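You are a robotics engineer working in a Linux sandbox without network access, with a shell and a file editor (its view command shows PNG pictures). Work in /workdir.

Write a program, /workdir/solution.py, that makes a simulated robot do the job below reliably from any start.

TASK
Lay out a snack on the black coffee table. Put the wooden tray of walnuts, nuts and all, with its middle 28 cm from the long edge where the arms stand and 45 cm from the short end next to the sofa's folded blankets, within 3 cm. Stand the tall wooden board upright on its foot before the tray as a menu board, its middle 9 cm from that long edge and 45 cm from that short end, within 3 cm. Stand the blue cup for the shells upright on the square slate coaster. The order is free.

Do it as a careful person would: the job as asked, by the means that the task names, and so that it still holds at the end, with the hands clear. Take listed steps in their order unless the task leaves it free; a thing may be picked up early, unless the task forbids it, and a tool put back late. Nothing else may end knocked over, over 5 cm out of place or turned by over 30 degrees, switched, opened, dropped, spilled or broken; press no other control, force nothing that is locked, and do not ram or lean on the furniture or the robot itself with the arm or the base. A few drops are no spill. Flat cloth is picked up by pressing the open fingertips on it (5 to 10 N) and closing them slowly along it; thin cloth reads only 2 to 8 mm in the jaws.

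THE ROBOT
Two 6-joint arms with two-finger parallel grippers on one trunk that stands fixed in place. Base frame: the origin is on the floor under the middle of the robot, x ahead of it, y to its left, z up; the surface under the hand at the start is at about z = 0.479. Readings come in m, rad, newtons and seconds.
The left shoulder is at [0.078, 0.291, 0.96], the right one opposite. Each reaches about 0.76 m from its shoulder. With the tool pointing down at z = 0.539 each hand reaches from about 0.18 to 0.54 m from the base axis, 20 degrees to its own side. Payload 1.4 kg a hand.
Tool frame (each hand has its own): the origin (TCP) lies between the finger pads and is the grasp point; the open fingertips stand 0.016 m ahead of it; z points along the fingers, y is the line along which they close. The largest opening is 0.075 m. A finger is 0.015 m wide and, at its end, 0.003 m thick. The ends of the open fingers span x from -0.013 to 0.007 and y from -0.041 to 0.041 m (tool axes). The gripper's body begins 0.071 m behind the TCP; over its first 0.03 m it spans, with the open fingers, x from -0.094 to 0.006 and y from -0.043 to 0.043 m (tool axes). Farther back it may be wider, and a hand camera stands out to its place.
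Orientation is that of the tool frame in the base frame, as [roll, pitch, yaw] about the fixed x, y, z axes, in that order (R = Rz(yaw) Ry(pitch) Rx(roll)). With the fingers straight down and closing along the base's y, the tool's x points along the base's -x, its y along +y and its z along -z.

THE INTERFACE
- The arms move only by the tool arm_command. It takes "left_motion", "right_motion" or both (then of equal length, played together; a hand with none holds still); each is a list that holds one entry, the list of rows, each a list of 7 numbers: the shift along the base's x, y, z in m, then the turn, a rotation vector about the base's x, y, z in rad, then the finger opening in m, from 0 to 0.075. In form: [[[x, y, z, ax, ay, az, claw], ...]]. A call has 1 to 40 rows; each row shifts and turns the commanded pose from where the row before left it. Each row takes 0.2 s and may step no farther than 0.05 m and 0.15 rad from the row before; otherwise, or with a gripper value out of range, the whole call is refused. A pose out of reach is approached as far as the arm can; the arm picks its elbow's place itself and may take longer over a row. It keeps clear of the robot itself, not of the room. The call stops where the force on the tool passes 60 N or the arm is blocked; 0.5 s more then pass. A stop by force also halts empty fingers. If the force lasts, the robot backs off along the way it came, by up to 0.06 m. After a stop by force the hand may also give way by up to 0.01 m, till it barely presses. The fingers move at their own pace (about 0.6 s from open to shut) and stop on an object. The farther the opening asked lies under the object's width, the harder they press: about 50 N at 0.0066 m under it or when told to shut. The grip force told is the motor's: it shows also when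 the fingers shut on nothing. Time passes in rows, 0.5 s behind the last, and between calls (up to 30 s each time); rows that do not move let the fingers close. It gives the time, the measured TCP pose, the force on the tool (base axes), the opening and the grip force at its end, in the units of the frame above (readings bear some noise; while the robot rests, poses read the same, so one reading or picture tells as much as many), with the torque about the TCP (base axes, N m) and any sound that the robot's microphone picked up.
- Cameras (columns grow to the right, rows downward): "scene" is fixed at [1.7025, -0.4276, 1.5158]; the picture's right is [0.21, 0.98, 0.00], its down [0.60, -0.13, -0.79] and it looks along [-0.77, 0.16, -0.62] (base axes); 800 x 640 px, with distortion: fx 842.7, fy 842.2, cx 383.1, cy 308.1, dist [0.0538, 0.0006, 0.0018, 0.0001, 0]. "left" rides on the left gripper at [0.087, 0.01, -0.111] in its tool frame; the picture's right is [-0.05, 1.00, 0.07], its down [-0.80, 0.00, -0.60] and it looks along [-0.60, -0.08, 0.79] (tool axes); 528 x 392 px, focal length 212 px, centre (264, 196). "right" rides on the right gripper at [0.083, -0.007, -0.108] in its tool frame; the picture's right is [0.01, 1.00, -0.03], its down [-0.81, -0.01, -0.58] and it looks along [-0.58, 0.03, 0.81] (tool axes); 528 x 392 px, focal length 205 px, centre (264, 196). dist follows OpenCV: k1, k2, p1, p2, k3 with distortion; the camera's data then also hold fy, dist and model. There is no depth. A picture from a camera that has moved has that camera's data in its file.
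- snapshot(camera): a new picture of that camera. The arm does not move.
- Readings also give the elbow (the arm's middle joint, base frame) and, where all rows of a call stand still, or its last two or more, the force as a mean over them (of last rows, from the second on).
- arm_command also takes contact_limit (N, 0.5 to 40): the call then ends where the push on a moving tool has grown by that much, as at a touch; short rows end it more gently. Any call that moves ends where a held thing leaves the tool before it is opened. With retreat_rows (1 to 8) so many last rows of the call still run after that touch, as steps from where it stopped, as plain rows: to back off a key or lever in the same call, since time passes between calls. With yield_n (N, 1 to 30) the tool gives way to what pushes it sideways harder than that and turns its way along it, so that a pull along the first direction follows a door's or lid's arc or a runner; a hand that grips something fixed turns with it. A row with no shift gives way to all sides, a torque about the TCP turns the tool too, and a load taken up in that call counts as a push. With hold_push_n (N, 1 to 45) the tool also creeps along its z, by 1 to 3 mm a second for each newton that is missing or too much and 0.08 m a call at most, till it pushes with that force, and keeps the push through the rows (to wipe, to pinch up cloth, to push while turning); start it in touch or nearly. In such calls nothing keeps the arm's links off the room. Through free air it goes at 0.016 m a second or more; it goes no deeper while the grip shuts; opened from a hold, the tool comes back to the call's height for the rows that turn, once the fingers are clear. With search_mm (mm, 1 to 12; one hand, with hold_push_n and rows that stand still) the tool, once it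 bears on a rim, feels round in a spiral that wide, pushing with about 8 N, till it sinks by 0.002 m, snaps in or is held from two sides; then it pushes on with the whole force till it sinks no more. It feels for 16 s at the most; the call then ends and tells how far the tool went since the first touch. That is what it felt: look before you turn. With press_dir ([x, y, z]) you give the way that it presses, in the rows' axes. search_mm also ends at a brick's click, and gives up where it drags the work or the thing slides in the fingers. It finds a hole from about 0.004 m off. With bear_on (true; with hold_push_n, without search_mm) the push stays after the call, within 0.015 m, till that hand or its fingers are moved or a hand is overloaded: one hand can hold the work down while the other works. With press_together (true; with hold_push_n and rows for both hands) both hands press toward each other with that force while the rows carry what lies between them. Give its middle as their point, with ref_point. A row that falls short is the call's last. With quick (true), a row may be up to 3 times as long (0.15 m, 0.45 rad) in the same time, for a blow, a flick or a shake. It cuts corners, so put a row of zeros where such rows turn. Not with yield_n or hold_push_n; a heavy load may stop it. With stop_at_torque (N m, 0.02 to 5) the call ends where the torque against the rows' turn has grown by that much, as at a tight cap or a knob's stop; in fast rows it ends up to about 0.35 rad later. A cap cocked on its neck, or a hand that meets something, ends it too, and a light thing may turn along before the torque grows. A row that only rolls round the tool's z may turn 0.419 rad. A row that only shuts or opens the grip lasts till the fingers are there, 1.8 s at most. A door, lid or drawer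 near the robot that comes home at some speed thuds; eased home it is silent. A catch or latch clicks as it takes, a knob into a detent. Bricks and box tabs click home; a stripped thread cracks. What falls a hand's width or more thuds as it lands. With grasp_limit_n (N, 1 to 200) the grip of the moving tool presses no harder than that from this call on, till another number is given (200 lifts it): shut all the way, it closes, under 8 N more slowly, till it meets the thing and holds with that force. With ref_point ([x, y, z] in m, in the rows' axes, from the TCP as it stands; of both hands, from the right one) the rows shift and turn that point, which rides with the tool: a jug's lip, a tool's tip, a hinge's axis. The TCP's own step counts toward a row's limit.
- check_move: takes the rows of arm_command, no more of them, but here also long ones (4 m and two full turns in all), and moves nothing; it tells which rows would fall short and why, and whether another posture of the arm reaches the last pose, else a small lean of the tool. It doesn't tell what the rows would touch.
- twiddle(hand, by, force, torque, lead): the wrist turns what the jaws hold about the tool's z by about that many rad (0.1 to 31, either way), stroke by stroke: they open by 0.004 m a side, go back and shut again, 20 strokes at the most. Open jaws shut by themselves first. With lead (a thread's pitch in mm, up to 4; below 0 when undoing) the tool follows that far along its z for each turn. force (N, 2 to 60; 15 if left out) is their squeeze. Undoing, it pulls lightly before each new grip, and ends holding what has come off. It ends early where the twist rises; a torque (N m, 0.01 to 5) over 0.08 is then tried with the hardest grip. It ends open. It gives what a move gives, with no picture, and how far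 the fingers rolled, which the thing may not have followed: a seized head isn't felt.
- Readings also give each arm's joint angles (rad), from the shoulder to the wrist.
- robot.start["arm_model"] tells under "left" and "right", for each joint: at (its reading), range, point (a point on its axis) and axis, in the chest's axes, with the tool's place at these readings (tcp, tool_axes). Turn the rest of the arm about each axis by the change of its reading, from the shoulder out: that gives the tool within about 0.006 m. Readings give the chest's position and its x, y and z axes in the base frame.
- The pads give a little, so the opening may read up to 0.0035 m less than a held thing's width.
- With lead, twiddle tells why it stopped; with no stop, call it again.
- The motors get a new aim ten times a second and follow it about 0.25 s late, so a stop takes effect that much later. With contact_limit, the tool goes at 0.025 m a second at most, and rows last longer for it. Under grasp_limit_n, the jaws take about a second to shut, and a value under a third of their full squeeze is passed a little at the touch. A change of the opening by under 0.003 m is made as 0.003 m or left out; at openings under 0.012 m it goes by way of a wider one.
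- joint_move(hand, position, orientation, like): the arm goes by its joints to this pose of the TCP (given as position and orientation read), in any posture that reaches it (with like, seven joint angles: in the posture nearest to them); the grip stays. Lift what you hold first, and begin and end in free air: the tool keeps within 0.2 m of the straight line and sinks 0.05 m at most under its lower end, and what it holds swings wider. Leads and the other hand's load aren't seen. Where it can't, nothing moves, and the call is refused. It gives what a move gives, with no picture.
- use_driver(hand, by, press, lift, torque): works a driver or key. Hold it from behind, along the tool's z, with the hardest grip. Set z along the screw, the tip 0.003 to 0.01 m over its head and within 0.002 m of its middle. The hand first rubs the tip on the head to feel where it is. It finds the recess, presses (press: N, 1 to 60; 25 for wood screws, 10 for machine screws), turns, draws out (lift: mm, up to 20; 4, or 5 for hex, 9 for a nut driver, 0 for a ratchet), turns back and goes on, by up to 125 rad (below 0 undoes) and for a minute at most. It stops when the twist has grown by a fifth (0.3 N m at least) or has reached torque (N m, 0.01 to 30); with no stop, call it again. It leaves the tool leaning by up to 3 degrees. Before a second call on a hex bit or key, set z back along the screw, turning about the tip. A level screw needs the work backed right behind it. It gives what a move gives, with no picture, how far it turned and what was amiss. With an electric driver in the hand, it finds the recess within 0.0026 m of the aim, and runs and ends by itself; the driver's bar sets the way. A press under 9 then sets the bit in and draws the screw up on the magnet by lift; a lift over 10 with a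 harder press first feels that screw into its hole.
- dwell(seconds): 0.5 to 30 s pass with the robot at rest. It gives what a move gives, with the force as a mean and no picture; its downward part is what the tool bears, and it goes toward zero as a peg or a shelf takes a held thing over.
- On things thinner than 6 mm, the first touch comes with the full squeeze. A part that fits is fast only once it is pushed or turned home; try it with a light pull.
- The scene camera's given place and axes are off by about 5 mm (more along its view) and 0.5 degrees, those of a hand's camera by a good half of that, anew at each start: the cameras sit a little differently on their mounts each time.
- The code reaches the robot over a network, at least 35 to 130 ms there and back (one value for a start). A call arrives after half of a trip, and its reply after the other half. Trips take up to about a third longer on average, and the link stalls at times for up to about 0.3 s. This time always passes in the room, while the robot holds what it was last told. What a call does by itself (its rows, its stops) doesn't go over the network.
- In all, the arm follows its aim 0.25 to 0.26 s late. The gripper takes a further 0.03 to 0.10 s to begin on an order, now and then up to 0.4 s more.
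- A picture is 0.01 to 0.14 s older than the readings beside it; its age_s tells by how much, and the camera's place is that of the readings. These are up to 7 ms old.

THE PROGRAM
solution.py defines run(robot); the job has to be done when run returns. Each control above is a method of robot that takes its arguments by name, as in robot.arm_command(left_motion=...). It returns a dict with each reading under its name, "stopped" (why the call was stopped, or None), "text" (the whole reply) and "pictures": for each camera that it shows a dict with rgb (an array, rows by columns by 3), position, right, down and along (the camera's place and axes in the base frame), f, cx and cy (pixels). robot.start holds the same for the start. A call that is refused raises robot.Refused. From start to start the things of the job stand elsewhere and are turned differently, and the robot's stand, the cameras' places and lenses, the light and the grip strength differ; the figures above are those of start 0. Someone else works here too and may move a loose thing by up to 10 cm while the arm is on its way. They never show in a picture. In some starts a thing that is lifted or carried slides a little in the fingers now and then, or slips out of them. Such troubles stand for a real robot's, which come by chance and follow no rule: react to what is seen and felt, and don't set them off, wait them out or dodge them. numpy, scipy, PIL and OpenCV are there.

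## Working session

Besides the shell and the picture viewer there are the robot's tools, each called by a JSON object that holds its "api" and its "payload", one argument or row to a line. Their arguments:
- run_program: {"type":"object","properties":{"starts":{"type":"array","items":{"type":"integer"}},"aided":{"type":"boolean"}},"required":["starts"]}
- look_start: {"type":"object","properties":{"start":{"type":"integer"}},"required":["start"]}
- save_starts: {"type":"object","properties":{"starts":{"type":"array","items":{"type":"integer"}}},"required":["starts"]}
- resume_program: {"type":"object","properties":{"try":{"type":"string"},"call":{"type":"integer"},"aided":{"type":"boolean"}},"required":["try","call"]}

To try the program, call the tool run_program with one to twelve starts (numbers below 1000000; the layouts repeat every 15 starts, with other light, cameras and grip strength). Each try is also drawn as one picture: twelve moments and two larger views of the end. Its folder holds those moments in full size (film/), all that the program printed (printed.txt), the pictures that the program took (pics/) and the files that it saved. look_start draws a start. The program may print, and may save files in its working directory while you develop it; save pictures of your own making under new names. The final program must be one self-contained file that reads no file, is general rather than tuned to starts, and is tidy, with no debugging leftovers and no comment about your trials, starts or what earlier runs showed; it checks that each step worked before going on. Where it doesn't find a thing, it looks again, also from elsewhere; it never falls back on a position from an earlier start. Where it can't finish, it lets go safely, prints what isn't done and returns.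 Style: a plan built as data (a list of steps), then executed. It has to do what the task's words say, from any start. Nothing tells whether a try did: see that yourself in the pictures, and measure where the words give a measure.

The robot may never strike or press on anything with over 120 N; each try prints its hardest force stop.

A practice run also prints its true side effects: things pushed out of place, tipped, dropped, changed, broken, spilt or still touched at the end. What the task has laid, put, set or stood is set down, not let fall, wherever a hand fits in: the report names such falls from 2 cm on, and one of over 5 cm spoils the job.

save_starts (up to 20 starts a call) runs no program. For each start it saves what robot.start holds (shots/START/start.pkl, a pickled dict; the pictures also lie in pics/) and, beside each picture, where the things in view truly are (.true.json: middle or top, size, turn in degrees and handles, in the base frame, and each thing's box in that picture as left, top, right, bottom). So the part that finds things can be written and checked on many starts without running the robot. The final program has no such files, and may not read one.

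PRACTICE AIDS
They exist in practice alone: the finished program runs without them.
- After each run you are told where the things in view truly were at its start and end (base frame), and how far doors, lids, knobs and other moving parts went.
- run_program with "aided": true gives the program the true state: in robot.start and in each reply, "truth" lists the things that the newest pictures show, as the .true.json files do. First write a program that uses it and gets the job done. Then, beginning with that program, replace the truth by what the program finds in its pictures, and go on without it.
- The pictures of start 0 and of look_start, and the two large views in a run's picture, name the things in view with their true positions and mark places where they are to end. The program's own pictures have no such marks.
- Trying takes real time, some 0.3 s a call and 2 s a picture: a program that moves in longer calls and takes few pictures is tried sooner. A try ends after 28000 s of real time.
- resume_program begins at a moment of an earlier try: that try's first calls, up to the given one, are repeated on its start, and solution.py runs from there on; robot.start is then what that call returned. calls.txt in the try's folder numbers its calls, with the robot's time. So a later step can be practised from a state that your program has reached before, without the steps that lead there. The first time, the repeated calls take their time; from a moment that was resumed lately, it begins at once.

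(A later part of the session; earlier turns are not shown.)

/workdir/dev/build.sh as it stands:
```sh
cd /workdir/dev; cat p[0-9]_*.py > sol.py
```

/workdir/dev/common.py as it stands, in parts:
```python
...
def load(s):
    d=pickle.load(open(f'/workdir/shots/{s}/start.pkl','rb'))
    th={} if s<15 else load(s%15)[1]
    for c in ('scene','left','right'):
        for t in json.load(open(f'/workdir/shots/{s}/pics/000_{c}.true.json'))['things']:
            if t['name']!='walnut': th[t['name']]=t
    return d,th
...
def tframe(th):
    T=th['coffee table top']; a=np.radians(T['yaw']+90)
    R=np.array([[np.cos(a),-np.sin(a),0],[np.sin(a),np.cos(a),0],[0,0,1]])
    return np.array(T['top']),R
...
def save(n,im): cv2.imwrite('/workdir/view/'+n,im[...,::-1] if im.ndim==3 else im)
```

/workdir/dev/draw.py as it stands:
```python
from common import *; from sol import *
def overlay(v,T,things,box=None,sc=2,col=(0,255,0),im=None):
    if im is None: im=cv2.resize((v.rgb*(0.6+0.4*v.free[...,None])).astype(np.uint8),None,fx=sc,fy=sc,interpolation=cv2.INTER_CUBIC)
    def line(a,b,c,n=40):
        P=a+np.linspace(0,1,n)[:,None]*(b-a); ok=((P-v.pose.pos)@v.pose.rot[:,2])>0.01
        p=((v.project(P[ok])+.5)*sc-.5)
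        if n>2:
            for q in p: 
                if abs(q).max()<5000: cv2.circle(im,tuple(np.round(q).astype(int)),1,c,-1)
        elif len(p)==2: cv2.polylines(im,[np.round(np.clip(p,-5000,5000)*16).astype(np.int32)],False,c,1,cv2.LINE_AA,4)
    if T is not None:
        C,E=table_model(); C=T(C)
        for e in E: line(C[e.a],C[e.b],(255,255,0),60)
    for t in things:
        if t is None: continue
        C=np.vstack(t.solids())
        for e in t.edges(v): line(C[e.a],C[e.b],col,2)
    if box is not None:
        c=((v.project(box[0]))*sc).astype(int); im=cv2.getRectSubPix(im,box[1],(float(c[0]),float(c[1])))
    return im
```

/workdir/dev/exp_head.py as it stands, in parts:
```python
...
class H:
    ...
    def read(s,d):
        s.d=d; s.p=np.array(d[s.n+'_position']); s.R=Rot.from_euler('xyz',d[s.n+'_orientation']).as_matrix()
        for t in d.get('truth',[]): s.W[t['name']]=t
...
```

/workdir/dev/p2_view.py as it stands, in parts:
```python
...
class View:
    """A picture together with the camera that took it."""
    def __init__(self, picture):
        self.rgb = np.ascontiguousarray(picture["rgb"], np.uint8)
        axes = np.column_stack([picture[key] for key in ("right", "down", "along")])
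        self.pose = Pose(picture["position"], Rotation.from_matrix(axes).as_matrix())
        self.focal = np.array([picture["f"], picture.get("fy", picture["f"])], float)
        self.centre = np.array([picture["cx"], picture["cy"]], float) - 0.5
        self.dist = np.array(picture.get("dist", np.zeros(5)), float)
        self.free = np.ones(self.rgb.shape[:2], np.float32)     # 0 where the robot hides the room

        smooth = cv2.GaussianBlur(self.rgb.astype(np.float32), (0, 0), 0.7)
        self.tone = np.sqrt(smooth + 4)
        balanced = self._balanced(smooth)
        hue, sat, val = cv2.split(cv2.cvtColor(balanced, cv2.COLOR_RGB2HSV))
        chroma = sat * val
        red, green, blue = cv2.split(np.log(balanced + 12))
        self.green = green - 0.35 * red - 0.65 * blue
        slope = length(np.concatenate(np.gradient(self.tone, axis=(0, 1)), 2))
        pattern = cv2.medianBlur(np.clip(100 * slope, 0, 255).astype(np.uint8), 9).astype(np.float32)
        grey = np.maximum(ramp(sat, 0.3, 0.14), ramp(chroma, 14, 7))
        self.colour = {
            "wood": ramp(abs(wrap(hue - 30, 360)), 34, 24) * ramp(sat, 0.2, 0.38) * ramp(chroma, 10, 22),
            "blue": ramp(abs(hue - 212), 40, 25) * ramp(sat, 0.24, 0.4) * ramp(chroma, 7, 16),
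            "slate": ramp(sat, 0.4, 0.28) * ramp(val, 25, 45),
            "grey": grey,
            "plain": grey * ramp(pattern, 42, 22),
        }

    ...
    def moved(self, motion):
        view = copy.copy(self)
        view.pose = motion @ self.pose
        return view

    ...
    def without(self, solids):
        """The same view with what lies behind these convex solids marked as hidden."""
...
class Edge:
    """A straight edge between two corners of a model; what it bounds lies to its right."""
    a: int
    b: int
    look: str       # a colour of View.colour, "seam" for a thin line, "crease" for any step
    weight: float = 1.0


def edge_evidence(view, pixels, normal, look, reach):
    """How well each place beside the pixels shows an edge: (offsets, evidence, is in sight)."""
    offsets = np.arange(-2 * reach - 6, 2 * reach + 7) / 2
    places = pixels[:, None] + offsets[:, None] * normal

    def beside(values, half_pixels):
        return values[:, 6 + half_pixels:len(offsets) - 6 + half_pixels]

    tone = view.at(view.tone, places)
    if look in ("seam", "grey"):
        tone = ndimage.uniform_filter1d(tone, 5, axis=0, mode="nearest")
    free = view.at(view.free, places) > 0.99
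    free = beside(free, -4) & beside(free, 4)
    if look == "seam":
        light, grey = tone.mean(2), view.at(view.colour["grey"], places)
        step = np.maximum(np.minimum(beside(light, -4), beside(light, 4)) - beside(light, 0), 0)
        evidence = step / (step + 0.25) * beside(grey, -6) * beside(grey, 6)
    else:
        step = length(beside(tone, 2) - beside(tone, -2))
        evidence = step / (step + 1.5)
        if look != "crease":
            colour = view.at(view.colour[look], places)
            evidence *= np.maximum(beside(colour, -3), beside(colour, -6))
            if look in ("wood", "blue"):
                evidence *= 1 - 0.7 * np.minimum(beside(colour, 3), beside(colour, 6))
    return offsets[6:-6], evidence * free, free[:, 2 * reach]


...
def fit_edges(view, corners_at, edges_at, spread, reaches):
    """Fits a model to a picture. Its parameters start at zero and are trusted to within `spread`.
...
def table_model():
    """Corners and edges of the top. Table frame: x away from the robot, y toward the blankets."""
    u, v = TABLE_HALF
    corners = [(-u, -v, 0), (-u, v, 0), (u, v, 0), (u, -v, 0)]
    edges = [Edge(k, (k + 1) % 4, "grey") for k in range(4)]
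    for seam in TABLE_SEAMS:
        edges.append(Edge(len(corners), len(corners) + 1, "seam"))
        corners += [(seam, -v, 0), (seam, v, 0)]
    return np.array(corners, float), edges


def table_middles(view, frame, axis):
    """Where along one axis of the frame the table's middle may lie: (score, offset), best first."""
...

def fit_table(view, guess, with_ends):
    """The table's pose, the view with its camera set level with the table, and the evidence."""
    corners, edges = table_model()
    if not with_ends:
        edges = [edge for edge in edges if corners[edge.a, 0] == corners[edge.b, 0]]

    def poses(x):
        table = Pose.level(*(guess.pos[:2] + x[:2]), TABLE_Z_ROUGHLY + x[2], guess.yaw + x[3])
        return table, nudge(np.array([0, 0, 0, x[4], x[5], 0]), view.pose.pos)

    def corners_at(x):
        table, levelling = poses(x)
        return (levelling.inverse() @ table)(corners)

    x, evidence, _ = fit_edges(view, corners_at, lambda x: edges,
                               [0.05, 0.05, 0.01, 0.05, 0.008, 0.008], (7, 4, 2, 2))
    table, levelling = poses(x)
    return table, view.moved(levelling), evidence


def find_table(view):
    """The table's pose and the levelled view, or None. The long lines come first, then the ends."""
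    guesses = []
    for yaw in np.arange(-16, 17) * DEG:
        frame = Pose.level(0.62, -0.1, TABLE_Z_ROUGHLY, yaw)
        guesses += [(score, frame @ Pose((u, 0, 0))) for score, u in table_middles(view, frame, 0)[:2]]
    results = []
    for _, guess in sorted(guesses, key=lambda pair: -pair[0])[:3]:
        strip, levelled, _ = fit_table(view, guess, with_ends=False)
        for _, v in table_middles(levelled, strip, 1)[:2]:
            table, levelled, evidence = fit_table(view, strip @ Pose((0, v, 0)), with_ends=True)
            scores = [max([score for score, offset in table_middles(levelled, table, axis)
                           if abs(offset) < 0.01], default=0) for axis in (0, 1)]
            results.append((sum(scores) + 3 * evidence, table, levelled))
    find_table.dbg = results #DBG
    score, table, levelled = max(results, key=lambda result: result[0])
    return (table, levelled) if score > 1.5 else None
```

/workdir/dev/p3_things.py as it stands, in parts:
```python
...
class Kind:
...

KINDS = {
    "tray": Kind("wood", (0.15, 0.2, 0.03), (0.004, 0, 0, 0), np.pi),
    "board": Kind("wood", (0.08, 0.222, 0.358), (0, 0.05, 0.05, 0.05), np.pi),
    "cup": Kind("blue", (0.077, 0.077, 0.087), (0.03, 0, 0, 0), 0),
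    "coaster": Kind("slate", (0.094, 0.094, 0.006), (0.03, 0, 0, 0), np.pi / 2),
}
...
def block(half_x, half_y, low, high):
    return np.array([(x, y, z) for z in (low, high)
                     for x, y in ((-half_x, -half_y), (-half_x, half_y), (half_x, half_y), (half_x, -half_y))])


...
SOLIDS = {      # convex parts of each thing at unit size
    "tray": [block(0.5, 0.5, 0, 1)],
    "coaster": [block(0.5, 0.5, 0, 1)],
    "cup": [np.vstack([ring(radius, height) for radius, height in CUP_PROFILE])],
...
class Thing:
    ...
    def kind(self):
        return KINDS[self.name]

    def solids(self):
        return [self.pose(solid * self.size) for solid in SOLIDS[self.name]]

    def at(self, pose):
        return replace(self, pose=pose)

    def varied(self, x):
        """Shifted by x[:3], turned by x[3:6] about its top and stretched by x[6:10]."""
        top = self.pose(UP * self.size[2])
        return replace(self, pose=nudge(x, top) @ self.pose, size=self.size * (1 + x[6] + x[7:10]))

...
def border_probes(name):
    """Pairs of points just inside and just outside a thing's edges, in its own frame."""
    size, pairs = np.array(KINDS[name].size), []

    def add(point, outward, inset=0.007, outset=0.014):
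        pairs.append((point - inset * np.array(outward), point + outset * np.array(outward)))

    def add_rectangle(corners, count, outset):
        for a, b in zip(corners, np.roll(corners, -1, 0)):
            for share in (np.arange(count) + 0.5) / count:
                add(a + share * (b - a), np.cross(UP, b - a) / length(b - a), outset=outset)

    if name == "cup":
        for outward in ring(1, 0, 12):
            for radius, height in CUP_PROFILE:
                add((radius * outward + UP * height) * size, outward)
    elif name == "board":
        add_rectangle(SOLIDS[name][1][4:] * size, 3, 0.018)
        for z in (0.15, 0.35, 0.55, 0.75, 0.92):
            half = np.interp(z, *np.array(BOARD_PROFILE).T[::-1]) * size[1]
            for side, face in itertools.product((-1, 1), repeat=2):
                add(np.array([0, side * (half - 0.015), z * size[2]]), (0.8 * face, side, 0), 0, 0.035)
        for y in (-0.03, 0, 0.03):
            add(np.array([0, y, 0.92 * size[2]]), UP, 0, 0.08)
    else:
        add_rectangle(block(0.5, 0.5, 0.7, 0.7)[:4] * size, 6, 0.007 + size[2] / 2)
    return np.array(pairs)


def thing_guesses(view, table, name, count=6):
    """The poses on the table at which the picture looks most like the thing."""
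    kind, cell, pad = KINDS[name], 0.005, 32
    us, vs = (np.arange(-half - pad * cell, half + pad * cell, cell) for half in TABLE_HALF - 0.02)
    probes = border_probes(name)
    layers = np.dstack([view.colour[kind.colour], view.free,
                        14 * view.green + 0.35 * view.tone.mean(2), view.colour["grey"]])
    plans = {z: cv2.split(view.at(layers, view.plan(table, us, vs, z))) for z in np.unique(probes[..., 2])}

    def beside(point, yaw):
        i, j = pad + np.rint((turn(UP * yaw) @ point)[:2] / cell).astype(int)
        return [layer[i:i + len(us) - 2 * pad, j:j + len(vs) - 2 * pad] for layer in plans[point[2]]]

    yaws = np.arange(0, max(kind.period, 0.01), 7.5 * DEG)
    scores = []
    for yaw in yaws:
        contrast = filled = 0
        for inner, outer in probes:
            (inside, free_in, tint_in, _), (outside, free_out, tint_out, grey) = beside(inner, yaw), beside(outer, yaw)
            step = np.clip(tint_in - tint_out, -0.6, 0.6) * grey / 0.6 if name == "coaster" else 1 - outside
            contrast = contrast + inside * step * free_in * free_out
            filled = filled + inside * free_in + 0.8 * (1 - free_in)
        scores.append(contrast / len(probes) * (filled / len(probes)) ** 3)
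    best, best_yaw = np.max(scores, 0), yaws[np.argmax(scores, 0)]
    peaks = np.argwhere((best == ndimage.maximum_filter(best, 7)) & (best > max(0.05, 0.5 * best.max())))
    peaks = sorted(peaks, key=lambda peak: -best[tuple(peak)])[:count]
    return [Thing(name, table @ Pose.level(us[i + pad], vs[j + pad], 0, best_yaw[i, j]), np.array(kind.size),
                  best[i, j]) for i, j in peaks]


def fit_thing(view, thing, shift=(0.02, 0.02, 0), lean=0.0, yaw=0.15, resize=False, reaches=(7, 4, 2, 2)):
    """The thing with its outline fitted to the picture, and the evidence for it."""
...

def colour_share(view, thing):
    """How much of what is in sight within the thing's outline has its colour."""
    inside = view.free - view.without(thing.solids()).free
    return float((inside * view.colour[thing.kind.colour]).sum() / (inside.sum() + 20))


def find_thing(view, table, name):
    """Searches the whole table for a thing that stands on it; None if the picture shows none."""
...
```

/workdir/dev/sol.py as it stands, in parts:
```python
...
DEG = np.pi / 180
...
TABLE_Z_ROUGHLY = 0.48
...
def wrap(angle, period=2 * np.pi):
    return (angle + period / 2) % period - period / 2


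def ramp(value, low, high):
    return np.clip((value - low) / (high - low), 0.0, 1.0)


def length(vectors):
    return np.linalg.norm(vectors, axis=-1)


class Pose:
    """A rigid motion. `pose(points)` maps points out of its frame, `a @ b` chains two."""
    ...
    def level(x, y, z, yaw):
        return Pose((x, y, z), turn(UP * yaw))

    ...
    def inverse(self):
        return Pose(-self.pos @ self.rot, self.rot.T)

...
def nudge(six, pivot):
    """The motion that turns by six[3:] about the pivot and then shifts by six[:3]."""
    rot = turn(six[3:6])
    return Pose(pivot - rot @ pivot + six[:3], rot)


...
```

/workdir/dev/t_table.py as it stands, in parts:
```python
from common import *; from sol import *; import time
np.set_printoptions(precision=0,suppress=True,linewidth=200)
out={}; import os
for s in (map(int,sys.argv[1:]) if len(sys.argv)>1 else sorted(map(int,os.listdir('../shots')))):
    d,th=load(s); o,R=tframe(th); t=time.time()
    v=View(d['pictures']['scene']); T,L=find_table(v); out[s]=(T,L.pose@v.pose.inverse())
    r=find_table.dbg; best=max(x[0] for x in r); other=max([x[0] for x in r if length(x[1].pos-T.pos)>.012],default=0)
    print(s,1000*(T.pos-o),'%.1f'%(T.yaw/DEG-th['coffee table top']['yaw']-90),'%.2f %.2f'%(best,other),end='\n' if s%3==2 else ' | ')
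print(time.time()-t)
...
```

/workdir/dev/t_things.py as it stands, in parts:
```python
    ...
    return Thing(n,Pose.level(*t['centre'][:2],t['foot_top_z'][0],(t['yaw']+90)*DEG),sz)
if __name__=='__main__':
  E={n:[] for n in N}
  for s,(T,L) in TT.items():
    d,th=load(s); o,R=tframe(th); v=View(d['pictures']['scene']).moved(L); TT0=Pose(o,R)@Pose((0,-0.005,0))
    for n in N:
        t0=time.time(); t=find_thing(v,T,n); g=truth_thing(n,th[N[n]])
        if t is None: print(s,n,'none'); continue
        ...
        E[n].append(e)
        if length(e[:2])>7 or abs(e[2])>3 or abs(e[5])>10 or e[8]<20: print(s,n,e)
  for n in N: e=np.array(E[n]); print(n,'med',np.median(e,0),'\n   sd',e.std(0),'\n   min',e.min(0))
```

View /workdir/view/a.png

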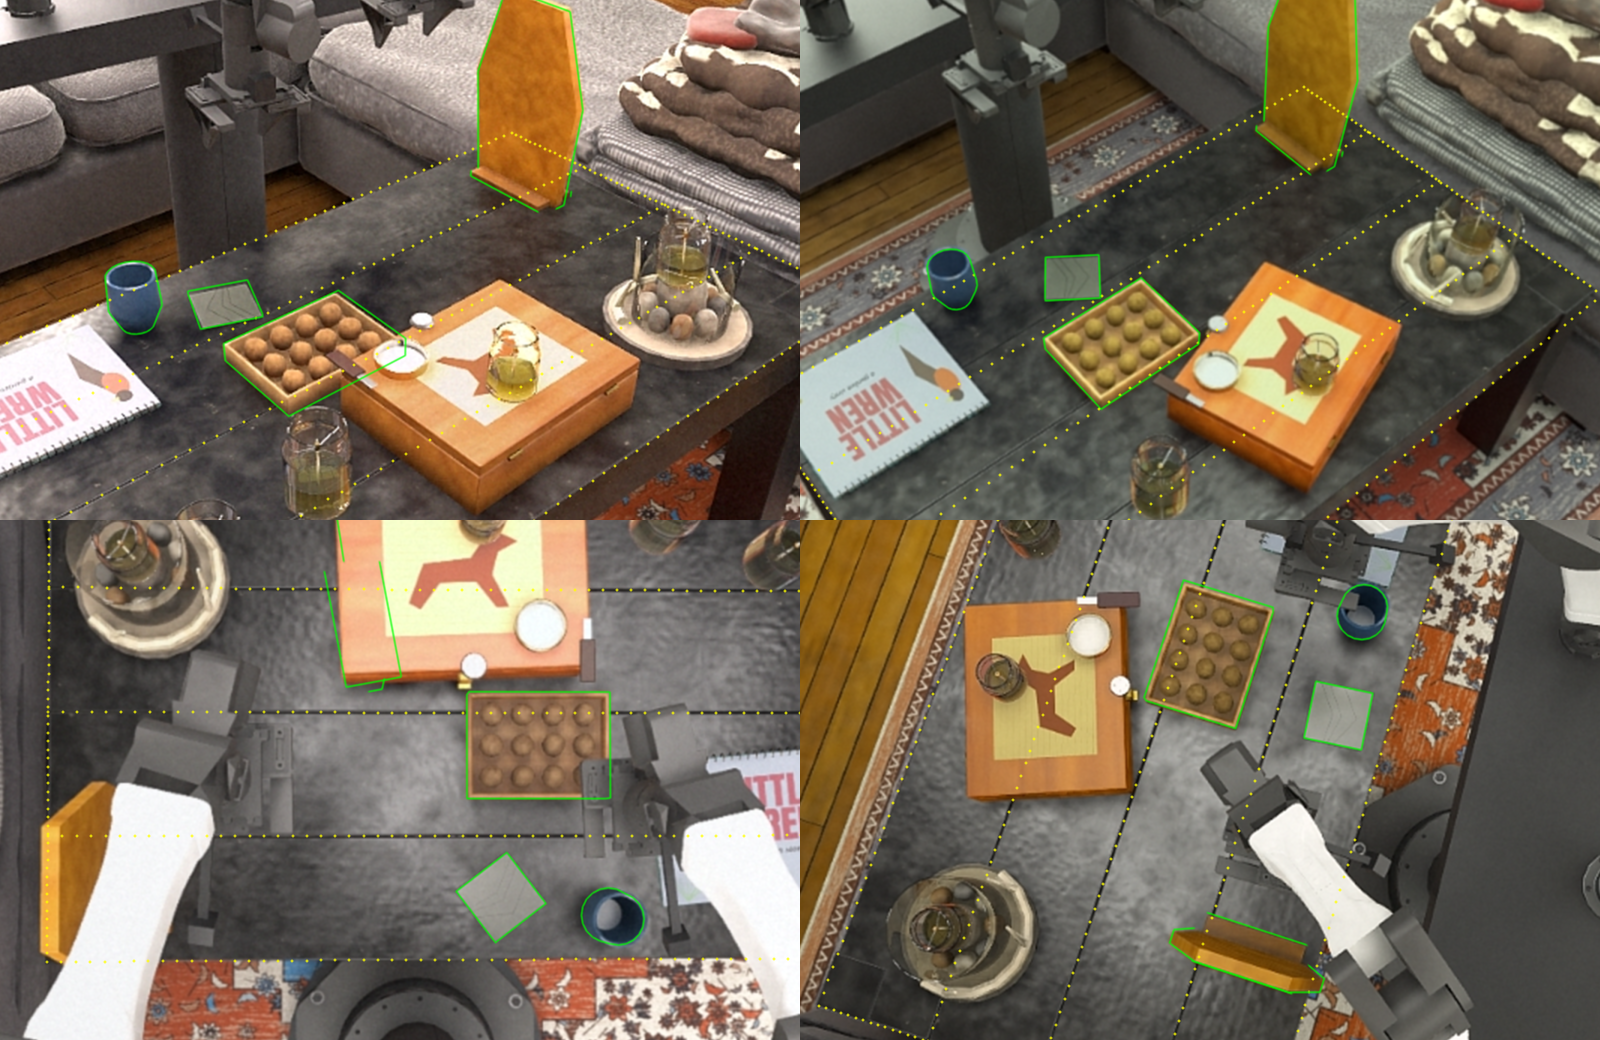

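```bash
cd /workdir/dev; python3 - <<'E'
s=open('p2_view.py').read()
s=s.replace('''    if look in ("seam", "grey"):
        tone = ndimage.uniform_filter1d(tone, 5, axis=0, mode="nearest")
    free = view.at(view.free, places) > 0.99
    free = beside(free, -4) & beside(free, 4)
    if look == "seam":
        light, grey = tone.mean(2), view.at(view.colour["grey"], places)
        step = np.maximum(np.minimum(beside(light, -4), beside(light, 4)) - beside(light, 0), 0)
        evidence = step / (step + 0.25) * beside(grey, -6) * beside(grey, 6)
    else:
''','''    free = view.at(view.free, places) > 0.99
    free = beside(free, -4) & beside(free, 4)
    if look in ("seam", "table"):
        tone = ndimage.uniform_filter1d(tone, 5, axis=0, mode="nearest")
        grey = view.at(view.colour["grey"], places)
    if look == "seam":
        light = tone.mean(2)
        step = np.maximum(np.minimum(beside(light, -4), beside(light, 4)) - beside(light, 0), 0)
        evidence = step / (step + 0.25) * beside(grey, -6) * beside(grey, 6)
    elif look == "table":
        step = length(beside(tone, 2) - beside(tone, -2))
        rough = length(beside(tone, -3) - beside(tone, -6))
        evidence = step / (step + 0.7 + 2 * rough) * beside(grey, -6)
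    else:
''').replace('Edge(k, (k + 1) % 4, "grey")','Edge(k, (k + 1) % 4, "table")').replace('"seam" for a thin line, "crease" for any step','"table", "seam" for a thin line or "crease" for any step')
a=s.index('def fit_table')
s=s[:a]+'''def fit_table(view, guess, with_ends):
    """The table's pose, the view with its camera set level with the table, and the evidence."""
    corners, edges = table_model()
    if not with_ends:
        edges = [edge for edge in edges if corners[edge.a, 0] == corners[edge.b, 0]]

    def poses(x):
        table = Pose.level(*(guess.pos + x[:3]), guess.yaw + x[3])
        return table, nudge(np.array([0, 0, 0, x[4], x[5], 0]), view.pose.pos)

    def corners_at(x):
        table, levelling = poses(x)
        return (levelling.inverse() @ table)(corners)

    x, evidence, _ = fit_edges(view, corners_at, lambda x: edges,
                               [0.05, 0.05, 0.015, 0.05, 0.01, 0.01], (6, 3, 2))
    table, levelling = poses(x)
    return table, view.moved(levelling), evidence


def find_table(view):
    """The table's pose and the levelled view, or None. The long lines come first, then the ends."""
    guesses = []
    for height in TABLE_Z_ROUGHLY + np.array([-0.03, -0.015, 0, 0.015, 0.03]):
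        frames = [Pose.level(0.62, -0.1, height, yaw) for yaw in np.arange(-15, 16) * DEG]
        scored = [(score, frame @ Pose((u, 0, 0))) for frame in frames
                  for score, u in table_middles(view, frame, 0)[:2]]
        guesses += [guess for _, guess in sorted(scored, key=lambda pair: -pair[0])[:3]]
    strip, view, _ = max((fit_table(view, guess, with_ends=False) for guess in guesses), key=lambda fit: fit[2])

    results = []
    for _, v in table_middles(view, strip, 1)[:4]:
        for doubt in (-0.01, 0, 0.01):
            table, levelled, evidence = fit_table(view, strip @ Pose((0, v + doubt, 0)), with_ends=True)
            ends = [score for score, offset in table_middles(levelled, table, 1) if abs(offset) < 0.01]
            results.append((max(ends, default=0) + 6 * evidence, table, levelled))
    find_table.dbg = results #DBG
    score, table, levelled = max(results, key=lambda result: result[0])
    return (table, levelled) if score > 2.0 else None


'''
open('p2_view.py','w').write(s)
s=open('p3_things.py').read()
s=s.replace('''KINDS = {
''','''KINDS = {
    "box": Kind("wood", (0.25, 0.31, 0.085), (0.06, 0.02, 0.02, 0.02), np.pi),
''').replace('''    "tray": [block(0.5, 0.5, 0, 1)],
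''','''    "box": [block(0.5, 0.5, 0, 1)],
    "tray": [block(0.5, 0.5, 0, 1)],
''').replace('''length(b - a), outset=outset)''','''length(b - a), outset / 2, outset)''').replace("0.007 + size[2] / 2)","0.009 + size[2] / 3)").replace("block(0.5, 0.5, 0.7, 0.7)","block(0.5, 0.5, 0.5, 0.5)")
open('p3_things.py','w').write(s)
s=open('t_things.py').read()
s=s.replace("    for n in N:\n        t0","    bx=find_thing(v,T,'box'); v=v.without(bx.solids()); q=T.inverse()(bx.solids()[0])[:4]; k=q[:,0].argmin()\n    if s<30 or bx.evidence<.3: print(s,'box',(bx.size*1000).astype(int),'%.2f'%bx.evidence,(q[k,:2]*1000).astype(int),int(wrap(bx.pose.yaw-T.yaw,np.pi)/DEG),end='\\n' if s%3==2 else ' | ')\n    for n in N:\n        t0").replace("length(e[:2])>7","length(e[:2])>(6 if n=='tray' else 12)").replace('-0.005','-0.003')
open('t_things.py','w').write(s)
E
sh build.sh; python3 t_table.py > /tmp/tt; python3 - <<'E'
import re
t=open('/tmp/tt').read(); r=re.findall(r'(\d+) \[.*?\] \S+ (\S+) (\S+)',t)
print(sorted((float(b),a,c) for a,b,c in r)[:6]); print(sorted((round(float(b)-float(c),2),a) for a,b,c in r)[:8]); print(t[-30:])
E
python3 t_things.py
```

```text
[(2.93, '22', '1.73'), (3.17, '20', '3.01'), (3.18, '57', '2.49'), (3.19, '3', '2.77'), (3.21, '33', '2.81'), (3.22, '52', '2.72')]
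[(0.1, '26'), (0.11, '45'), (0.12, '1'), (0.15, '21'), (0.16, '20'), (0.16, '55'), (0.17, '14'), (0.17, '18')]
 3.95 3.77
1.3391101360321045
Traceback (most recent call last):
  File "/workdir/dev/t_things.py", line 12, in <module>
    bx=find_thing(v,T,'box'); v=v.without(bx.solids()); q=T.inverse()(bx.solids()[0])[:4]; k=q[:,0].argmin()
  File "/workdir/dev/sol.py", line 536, in find_thing
    fits = [(guess.evidence, fit_thing(view, guess, resize=True)) for guess in thing_guesses(view, table, name)]
                                                                               ~~~~~~~~~~~~~^^^^^^^^^^^^^^^^^^^
  File "/workdir/dev/sol.py", line 508, in thing_guesses
    contrast = contrast + inside * step * free_in * free_out
                          ~~~~~~~^~~~~~
ValueError: operands could not be broadcast together with shapes (134,232) (134,226) 
```

```bash
cd /workdir/dev; sed -i 's/KINDS\[name\], 0.005, 32/KINDS[name], 0.005, 50/' p3_things.py; sh build.sh; python3 t_things.py
```

```text
0 box [242 299  82] 0.45 [ 54 164] 2 | 1 box [237 294  80] 0.45 [ 58 163] 2 | 2 box [254 314  86] 0.49 [ 49 173] 2
3 box [240 295  81] 0.48 [ 59 161] 1 | 4 box [243 300  82] 0.56 [ 54 161] 2 | 5 box [242 301  82] 0.56 [ 57 166] 2
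6 box [223 280  76] 0.38 [ 33 -67] 87 | 7 box [253 311  85] 0.51 [ 52 169] 1 | 8 box [263 318  88] 0.46 [ 45 175] 1
9 box [246 305  83] 0.32 [  67 -170] -3 | 9 cup none
10 box [272 335  91] 0.48 [ 42 181] 1 | 11 box [242 300  82] 0.49 [ 55 165] 2
12 box [253 311  85] 0.48 [ 53 169] 1 | 13 box [239 295  81] 0.55 [  0 145] 20 | 13 tray [  2.9  -8.8   0.1  -0.3  -0.3  -0.1 100.   54.7 209.4 136.8]
14 box [242 297  82] 0.59 [  9 158] 18
15 box [243 300  82] 0.57 [ 56 166] 2 | 16 box [238 295  81] 0.28 [  60 -123] 0 | 17 box [220 266  74] 0.32 [ 37 179] -88
18 box [238 295  80] 0.45 [ 56 159] 2 | 19 box [243 301  82] 0.56 [ 55 167] 2 | 20 box [240 295  81] 0.45 [ 56 152] 1
20 tray [  0.   -7.3  -0.   -0.1  -0.2  -0.   68.5  61.2  62.5 104.9]
20 board [  2.  -11.3  -0.2  -1.9  -5.1 -12.4  77.7  63.7 205.1 123.3]
21 box [223 281  76] 0.28 [ 30 -64] 87 | 21 tray [-224.2  657.2   46.4    0.     0.     0.    54.2   22.5    1.6  129.4]
21 board [-12.1   1.6  -1.8   1.6   1.6  -3.7  77.1  59.2 195.5 127.9]
22 box [252 311  85] 0.55 [ 48 172] 2 | 23 box [232 290  79] 0.21 [ 40 180] -88
24 box [247 306  84] 0.44 [  67 -171] -2 | 25 box [229 282  78] 0.42 [ 30 185] -87 | 26 box [241 302  82] 0.28 [ 55 165] 3
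27 box [251 311  85] 0.46 [ 49 170] 2 | 27 coaster [ -2.   -0.6  -0.1  -1.5  -1.5  -0.1  71.5  52.9  18.4 112.2]
28 box [238 293  80] 0.44 [  2 147] 20 | 29 box [242 297  82] 0.66 [  7 158] 18
35 coaster [-10.4  -1.3   0.3   2.6   2.6  -0.   78.7  40.6   6.8 113.4]
40 box [259 336  89] 0.30 [ 56 179] 1 | 40 board none
42 box [250 311  85] 0.16 [ 90 170] 1 | 56 box [243 300  82] 0.20 [  49 -119] -2
59 box [241 299  82] 0.20 [  9 181] 12
59 board [  5.1   3.1  -1.1  -4.   10.2 -19.9  63.8  48.6  33.  165.9]
tray med [ -1.4  -0.4  -0.1  -0.   -0.   -0.   75.   68.  127.6 103.3] 
   sd [28.5 84.3  5.9  0.1  0.1  0.  11.6  9.6 60.2 21.7] 
   min [-224.2   -8.8   -0.5   -0.3   -0.4   -0.1   54.2   22.5    1.6   72.5]
board med [ -2.2   3.1  -0.1   0.3  -2.4  -1.9  71.4  60.1 179.9 136.8] 
   sd [ 4.3  3.1  0.9  3.1  4.2  3.3  9.5  4.4 64.7 23.6] 
   min [-12.1 -11.3  -2.3  -6.6 -11.9 -19.9  47.2  45.2  31.9 122. ]
cup med [  1.9  -1.2   0.   -0.2  -0.2   0.3  61.8  49.9 160.6  48.3] 
   sd [ 2.9  2.5  0.   1.3  1.3  1.4  9.2  6.5 19.3  1.8] 
   min [-7.2 -7.   0.  -2.3 -2.3 -2.2 23.6 30.8 85.5 43.5]
coaster med [ -4.    0.2  -0.   -1.9  -1.9  -0.1 100.   65.9  79.1 106.4] 
   sd [ 1.8  2.3  0.8  1.6  1.6  0.1  7.   6.  50.6  4.5] 
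   min [-10.4  -7.9  -2.5  -5.5  -5.5  -0.2  71.5  40.6   6.8  94.4]
```

```bash
cd /workdir/dev; python3 - <<'E'
s=open('p3_things.py').read()
s=s.replace('(0.25, 0.31, 0.085), (0.06, 0.02, 0.02, 0.02)','(0.251, 0.31, 0.085), (0.06, 0, 0, 0)')
a=s.index('def colour_share')
s=s[:a]+'''def likeness(view, thing):
    """How much of what is in sight within the thing's outline has its colour, and its nuts if any."""
    inside = view.free - view.without(thing.solids()).free
    share = (inside * view.colour[thing.kind.colour]).sum() / (inside.sum() + 20)
    if thing.name == "tray":
        share *= ramp((inside * view.patterned).sum() / (inside.sum() + 20), -0.1, 0.2)
    return float(share)


def find_thing(view, table, name):
    """Searches the whole table for a thing that stands on it; None if the picture shows none."""
    guesses = thing_guesses(view, table, name)
    if name == "box":
        guesses = [guess.varied(np.array([0, 0, 0, 0, 0, yaw, scale, 0, 0, 0]))
                   for guess in guesses[:3] for yaw in (0, np.pi / 2) for scale in (-0.05, 0.07)]
    fits = [(guess.evidence, fit_thing(view, guess, resize=True, reaches=(9, 6, 4, 2, 2))) for guess in guesses]
    find_thing.dbg = fits #DBG
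    if not fits:
        return None
    contrast, thing = max(fits, key=lambda fit: fit[0] + 3 * fit[1].evidence)
    return thing if contrast > 0.1 and thing.evidence > 0.2 else None


'''
open('p3_things.py','w').write(s)
s=open('p2_view.py').read()
s=s.replace('''        pattern = cv2.medianBlur(np.clip(100 * slope, 0, 255).astype(np.uint8), 9).astype(np.float32)
''','''        slope = cv2.medianBlur(np.clip(100 * slope, 0, 255).astype(np.uint8), 9)
        self.patterned = ramp(slope.astype(np.float32), 22, 42)
''').replace("grey * ramp(pattern, 42, 22)","grey * (1 - self.patterned)")
open('p2_view.py','w').write(s)
s=open('t_things.py').read()
s=s.replace('s<30 or bx.evidence<.3','bx.evidence<.4').replace('2*x[1]','3*x[1]').replace('2*t.evi','3*t.evi')
open('t_things.py','w').write(s)
E
sh build.sh; python3 t_things.py
cat > t5.py <<'E'
from draw import *
np.set_printoptions(precision=1,suppress=True,linewidth=200)
def hand_solids(w):
    S=[]
    for s in (-1,1):
        S.append(np.array([(x,s*(w/2+y),z) for z,xs,ys in ((0.018,(-.014,.009),(-.002,.005)),(-0.052,(-.09,.009),(-.002,.04))) for x in xs for y in ys]))
    S.append(np.array([(x,y,z) for x in (-.095,.009) for y in (-w/2-.04,w/2+.04,-.06,.06) for z in (-.052,-.075)]))
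    S.append(np.array([(x,y,z) for x in (-.095,.007) for y in (-.045,.045) for z in (-.07,-.14)]))
    return S
def locate(v,tool,T,things,reaches=(24,12,6,3,2)):
    C,E=table_model(); C=[T(C)]+[np.vstack(t.solids()) for t in things]; first=np.cumsum([len(c) for c in C]); C=np.vstack(C)
    def edges(x):
        m=v.moved(nudge(x,tool.pos)); return E+[e for t,f in zip(things,first) for e in t.edges(m,f)]
    return fit_edges(v,lambda x:nudge(x,tool.pos).inverse()(C),edges,[.01]*3+[.06]*3,reaches)
if __name__=='__main__':
  d,th=load(0); T,sv=find_table(View(d['pictures']['scene'])); things=[find_thing(sv,T,n) for n in KINDS]; print(1000*(T.pos-tframe(th)[0]))
  ims=[]
  for tag,r in [('s',d)]+pickle.load(open('../runs/003_start0/log.pkl','rb')):
    for h in ('left','right'):
        if h not in r['pictures']: continue
        rr=r if h+'_position' in r else None
        v=View(r['pictures'][h]); t0=Pose(d[h+'_position'],Rotation.from_euler('xyz',d[h+'_orientation']).as_matrix())
        tool=v.pose@View(d['pictures'][h]).pose.inverse()@t0
        v=v.without([tool(s) for s in hand_solids({'t':.03,'c':.045,'x':0}.get(tag[0],.075))])
        x,ev,n=locate(v,tool,T,things); print(tag,h,1000*x[:3],x[3:]/DEG,'%.2f'%ev,n, rr is not None)
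        ims.append(overlay(v.moved(nudge(x,tool.pos)),T,things,sc=1))
  save('a.png',np.vstack([np.hstack(ims[i:i+3]) for i in (1,4,7)]))
E
python3 t5.py
```

```text
Traceback (most recent call last):
  File "/workdir/dev/t_things.py", line 12, in <module>
    bx=find_thing(v,T,'box'); v=v.without(bx.solids()); q=T.inverse()(bx.solids()[0])[:4]; k=q[:,0].argmin()
  File "/workdir/dev/sol.py", line 544, in find_thing
    fits = [(guess.evidence, fit_thing(view, guess, resize=True, reaches=(9, 6, 4, 2, 2))) for guess in guesses]
                             ~~~~~~~~~^^^^^^^^^^^^^^^^^^^^^^^^^^^^^^^^^^^^^^^^^^^^^^^^^^^
  File "/workdir/dev/sol.py", line 526, in fit_thing
    return replace(thing, evidence=evidence * min(1, samples / 15) * colour_share(view, thing))
                                                                     ^^^^^^^^^^^^
NameError: name 'colour_share' is not defined
Traceback (most recent call last):
  File "/workdir/dev/t5.py", line 16, in <module>
    d,th=load(0); T,sv=find_table(View(d['pictures']['scene'])); things=[find_thing(sv,T,n) for n in KINDS]; print(1000*(T.pos-tframe(th)[0]))
                                                                         ~~~~~~~~~~^^^^^^^^
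  File "/workdir/dev/sol.py", line 544, in find_thing
    fits = [(guess.evidence, fit_thing(view, guess, resize=True, reaches=(9, 6, 4, 2, 2))) for guess in guesses]
                             ~~~~~~~~~^^^^^^^^^^^^^^^^^^^^^^^^^^^^^^^^^^^^^^^^^^^^^^^^^^^
  File "/workdir/dev/sol.py", line 526, in fit_thing
    return replace(thing, evidence=evidence * min(1, samples / 15) * colour_share(view, thing))
                                                                     ^^^^^^^^^^^^
NameError: name 'colour_share' is not defined
```

View /workdir/view/a.png

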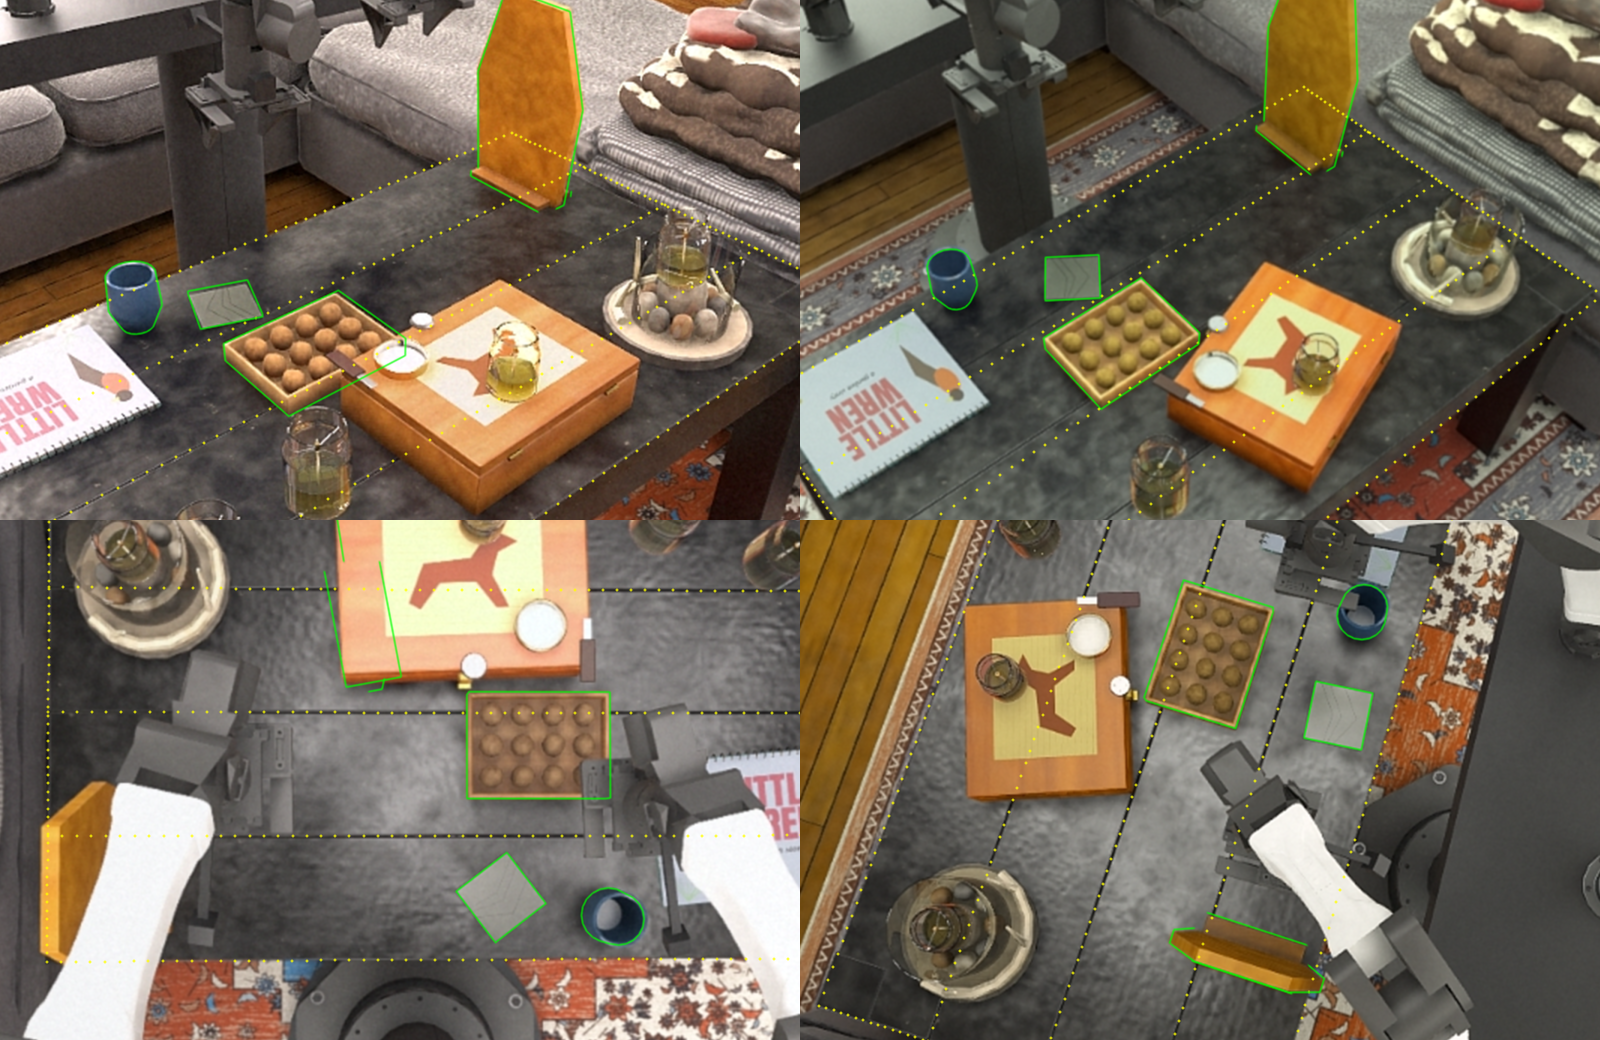

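```bash
cd /workdir/dev; sed -i 's/colour_share/likeness/' p3_things.py; sh build.sh; python3 t_things.py; python3 t5.py
```

```text
9 box [247 305  83] 0.32 [  67 -169] -3 | 9 board [  2.4   3.7   0.1   2.7  -5.7  -0.8  54.9  46.4  18.3 145.7]
9 cup none
13 tray [  3.1  -8.8  -0.   -0.3  -0.4  -0.1 100.   55.6 266.7 152.9]
20 tray [  0.   -7.5  -0.1  -0.2  -0.2  -0.   68.5  61.9  78.8 122.1]
20 board [  1.5 -10.9  -0.5  -1.9  -4.4 -12.5  77.7  63.9 269.4 139.8]
21 board [-12.1   1.6  -1.8   1.6   1.5  -3.7  77.1  59.2 254.8 135.8]
27 coaster [ -2.1  -0.6  -0.   -1.5  -1.5  -0.1  71.5  53.1   9.3 121.9]
35 coaster [-10.5  -1.4   0.3   2.6   2.6  -0.   78.7  40.6   5.5 122.1]
40 box [272 336  92] 0.36 [ 42 178] 1 | 40 board none
51 box [227 281  77] 0.37 [ 32 -78] 87 | 53 box [221 273  75] 0.38 [ 34 180] -87
tray med [ -1.4  -0.4  -0.1  -0.   -0.   -0.   75.1  69.4 177.  118. ] 
   sd [ 1.1  2.   0.2  0.1  0.1  0.  12.3  6.7 72.8 26.8] 
   min [-3.8 -8.8 -0.4 -0.3 -0.4 -0.1 55.7 44.1 41.5 75.9]
board med [ -2.2   3.1  -0.1   0.3  -2.7  -1.7  71.4  60.1 241.1 143.6] 
   sd [ 4.2  3.1  0.9  3.   3.9  2.4  9.5  4.2 77.8 25.5] 
   min [-12.1 -10.9  -2.3  -6.6 -11.8 -12.5  47.2  46.4  18.3 122.7]
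cup med [  1.7  -1.2   0.   -0.2  -0.2   0.3  61.8  50.2 207.7  52.7] 
   sd [ 3.   2.4  0.   1.3  1.3  1.4  9.2  6.6 25.3  2.6] 
   min [ -7.3  -7.    0.   -2.3  -2.3  -2.2  23.6  31.  116.4  46.8]
coaster med [ -4.    0.2  -0.   -2.   -2.   -0.1 100.   65.6  96.1 121.8] 
   sd [ 1.9  2.3  0.8  1.6  1.6  0.1  7.   6.2 67.2  6.4] 
   min [-10.5  -8.   -2.5  -5.5  -5.5  -0.2  71.5  40.6   5.5 106.5]
[-6.3  6.5 -6.3]
s left [-8.4 14.5 -6.7] [ 2.2 -1.1 -4.1] 0.40 865 True
s right [-12.7  19.6  -5.4] [-0.2 -1.5  0.7] 0.35 829 True
t15 right [-11.3   3.7  -1.5] [ 0.9 -1.4  0.7] 0.41 747 False
t6 right [-11.3   4.5  -1.9] [ 0.2 -1.6  0.7] 0.41 679 False
c12 right [-11.9  15.4  -0.9] [ 0.3 -2.2  0.4] 0.34 566 False
c6 right [-14.1  16.9   4.4] [-0.8 -2.9  0.2] 0.35 520 False
b12 left [-12.5  11.2  -5.8] [ 2.1 -0.7 -4.1] 0.41 862 False
b6 left [-12.6  10.7  -5.7] [ 2.3 -0.9 -4.2] 0.42 828 False
x right [-12.9  11.   -5.3] [ 0.5 -1.5  0.8] 0.36 621 False
x right [-11.8   9.3  -6.3] [ 0.7 -1.8  0.8] 0.36 527 False
```

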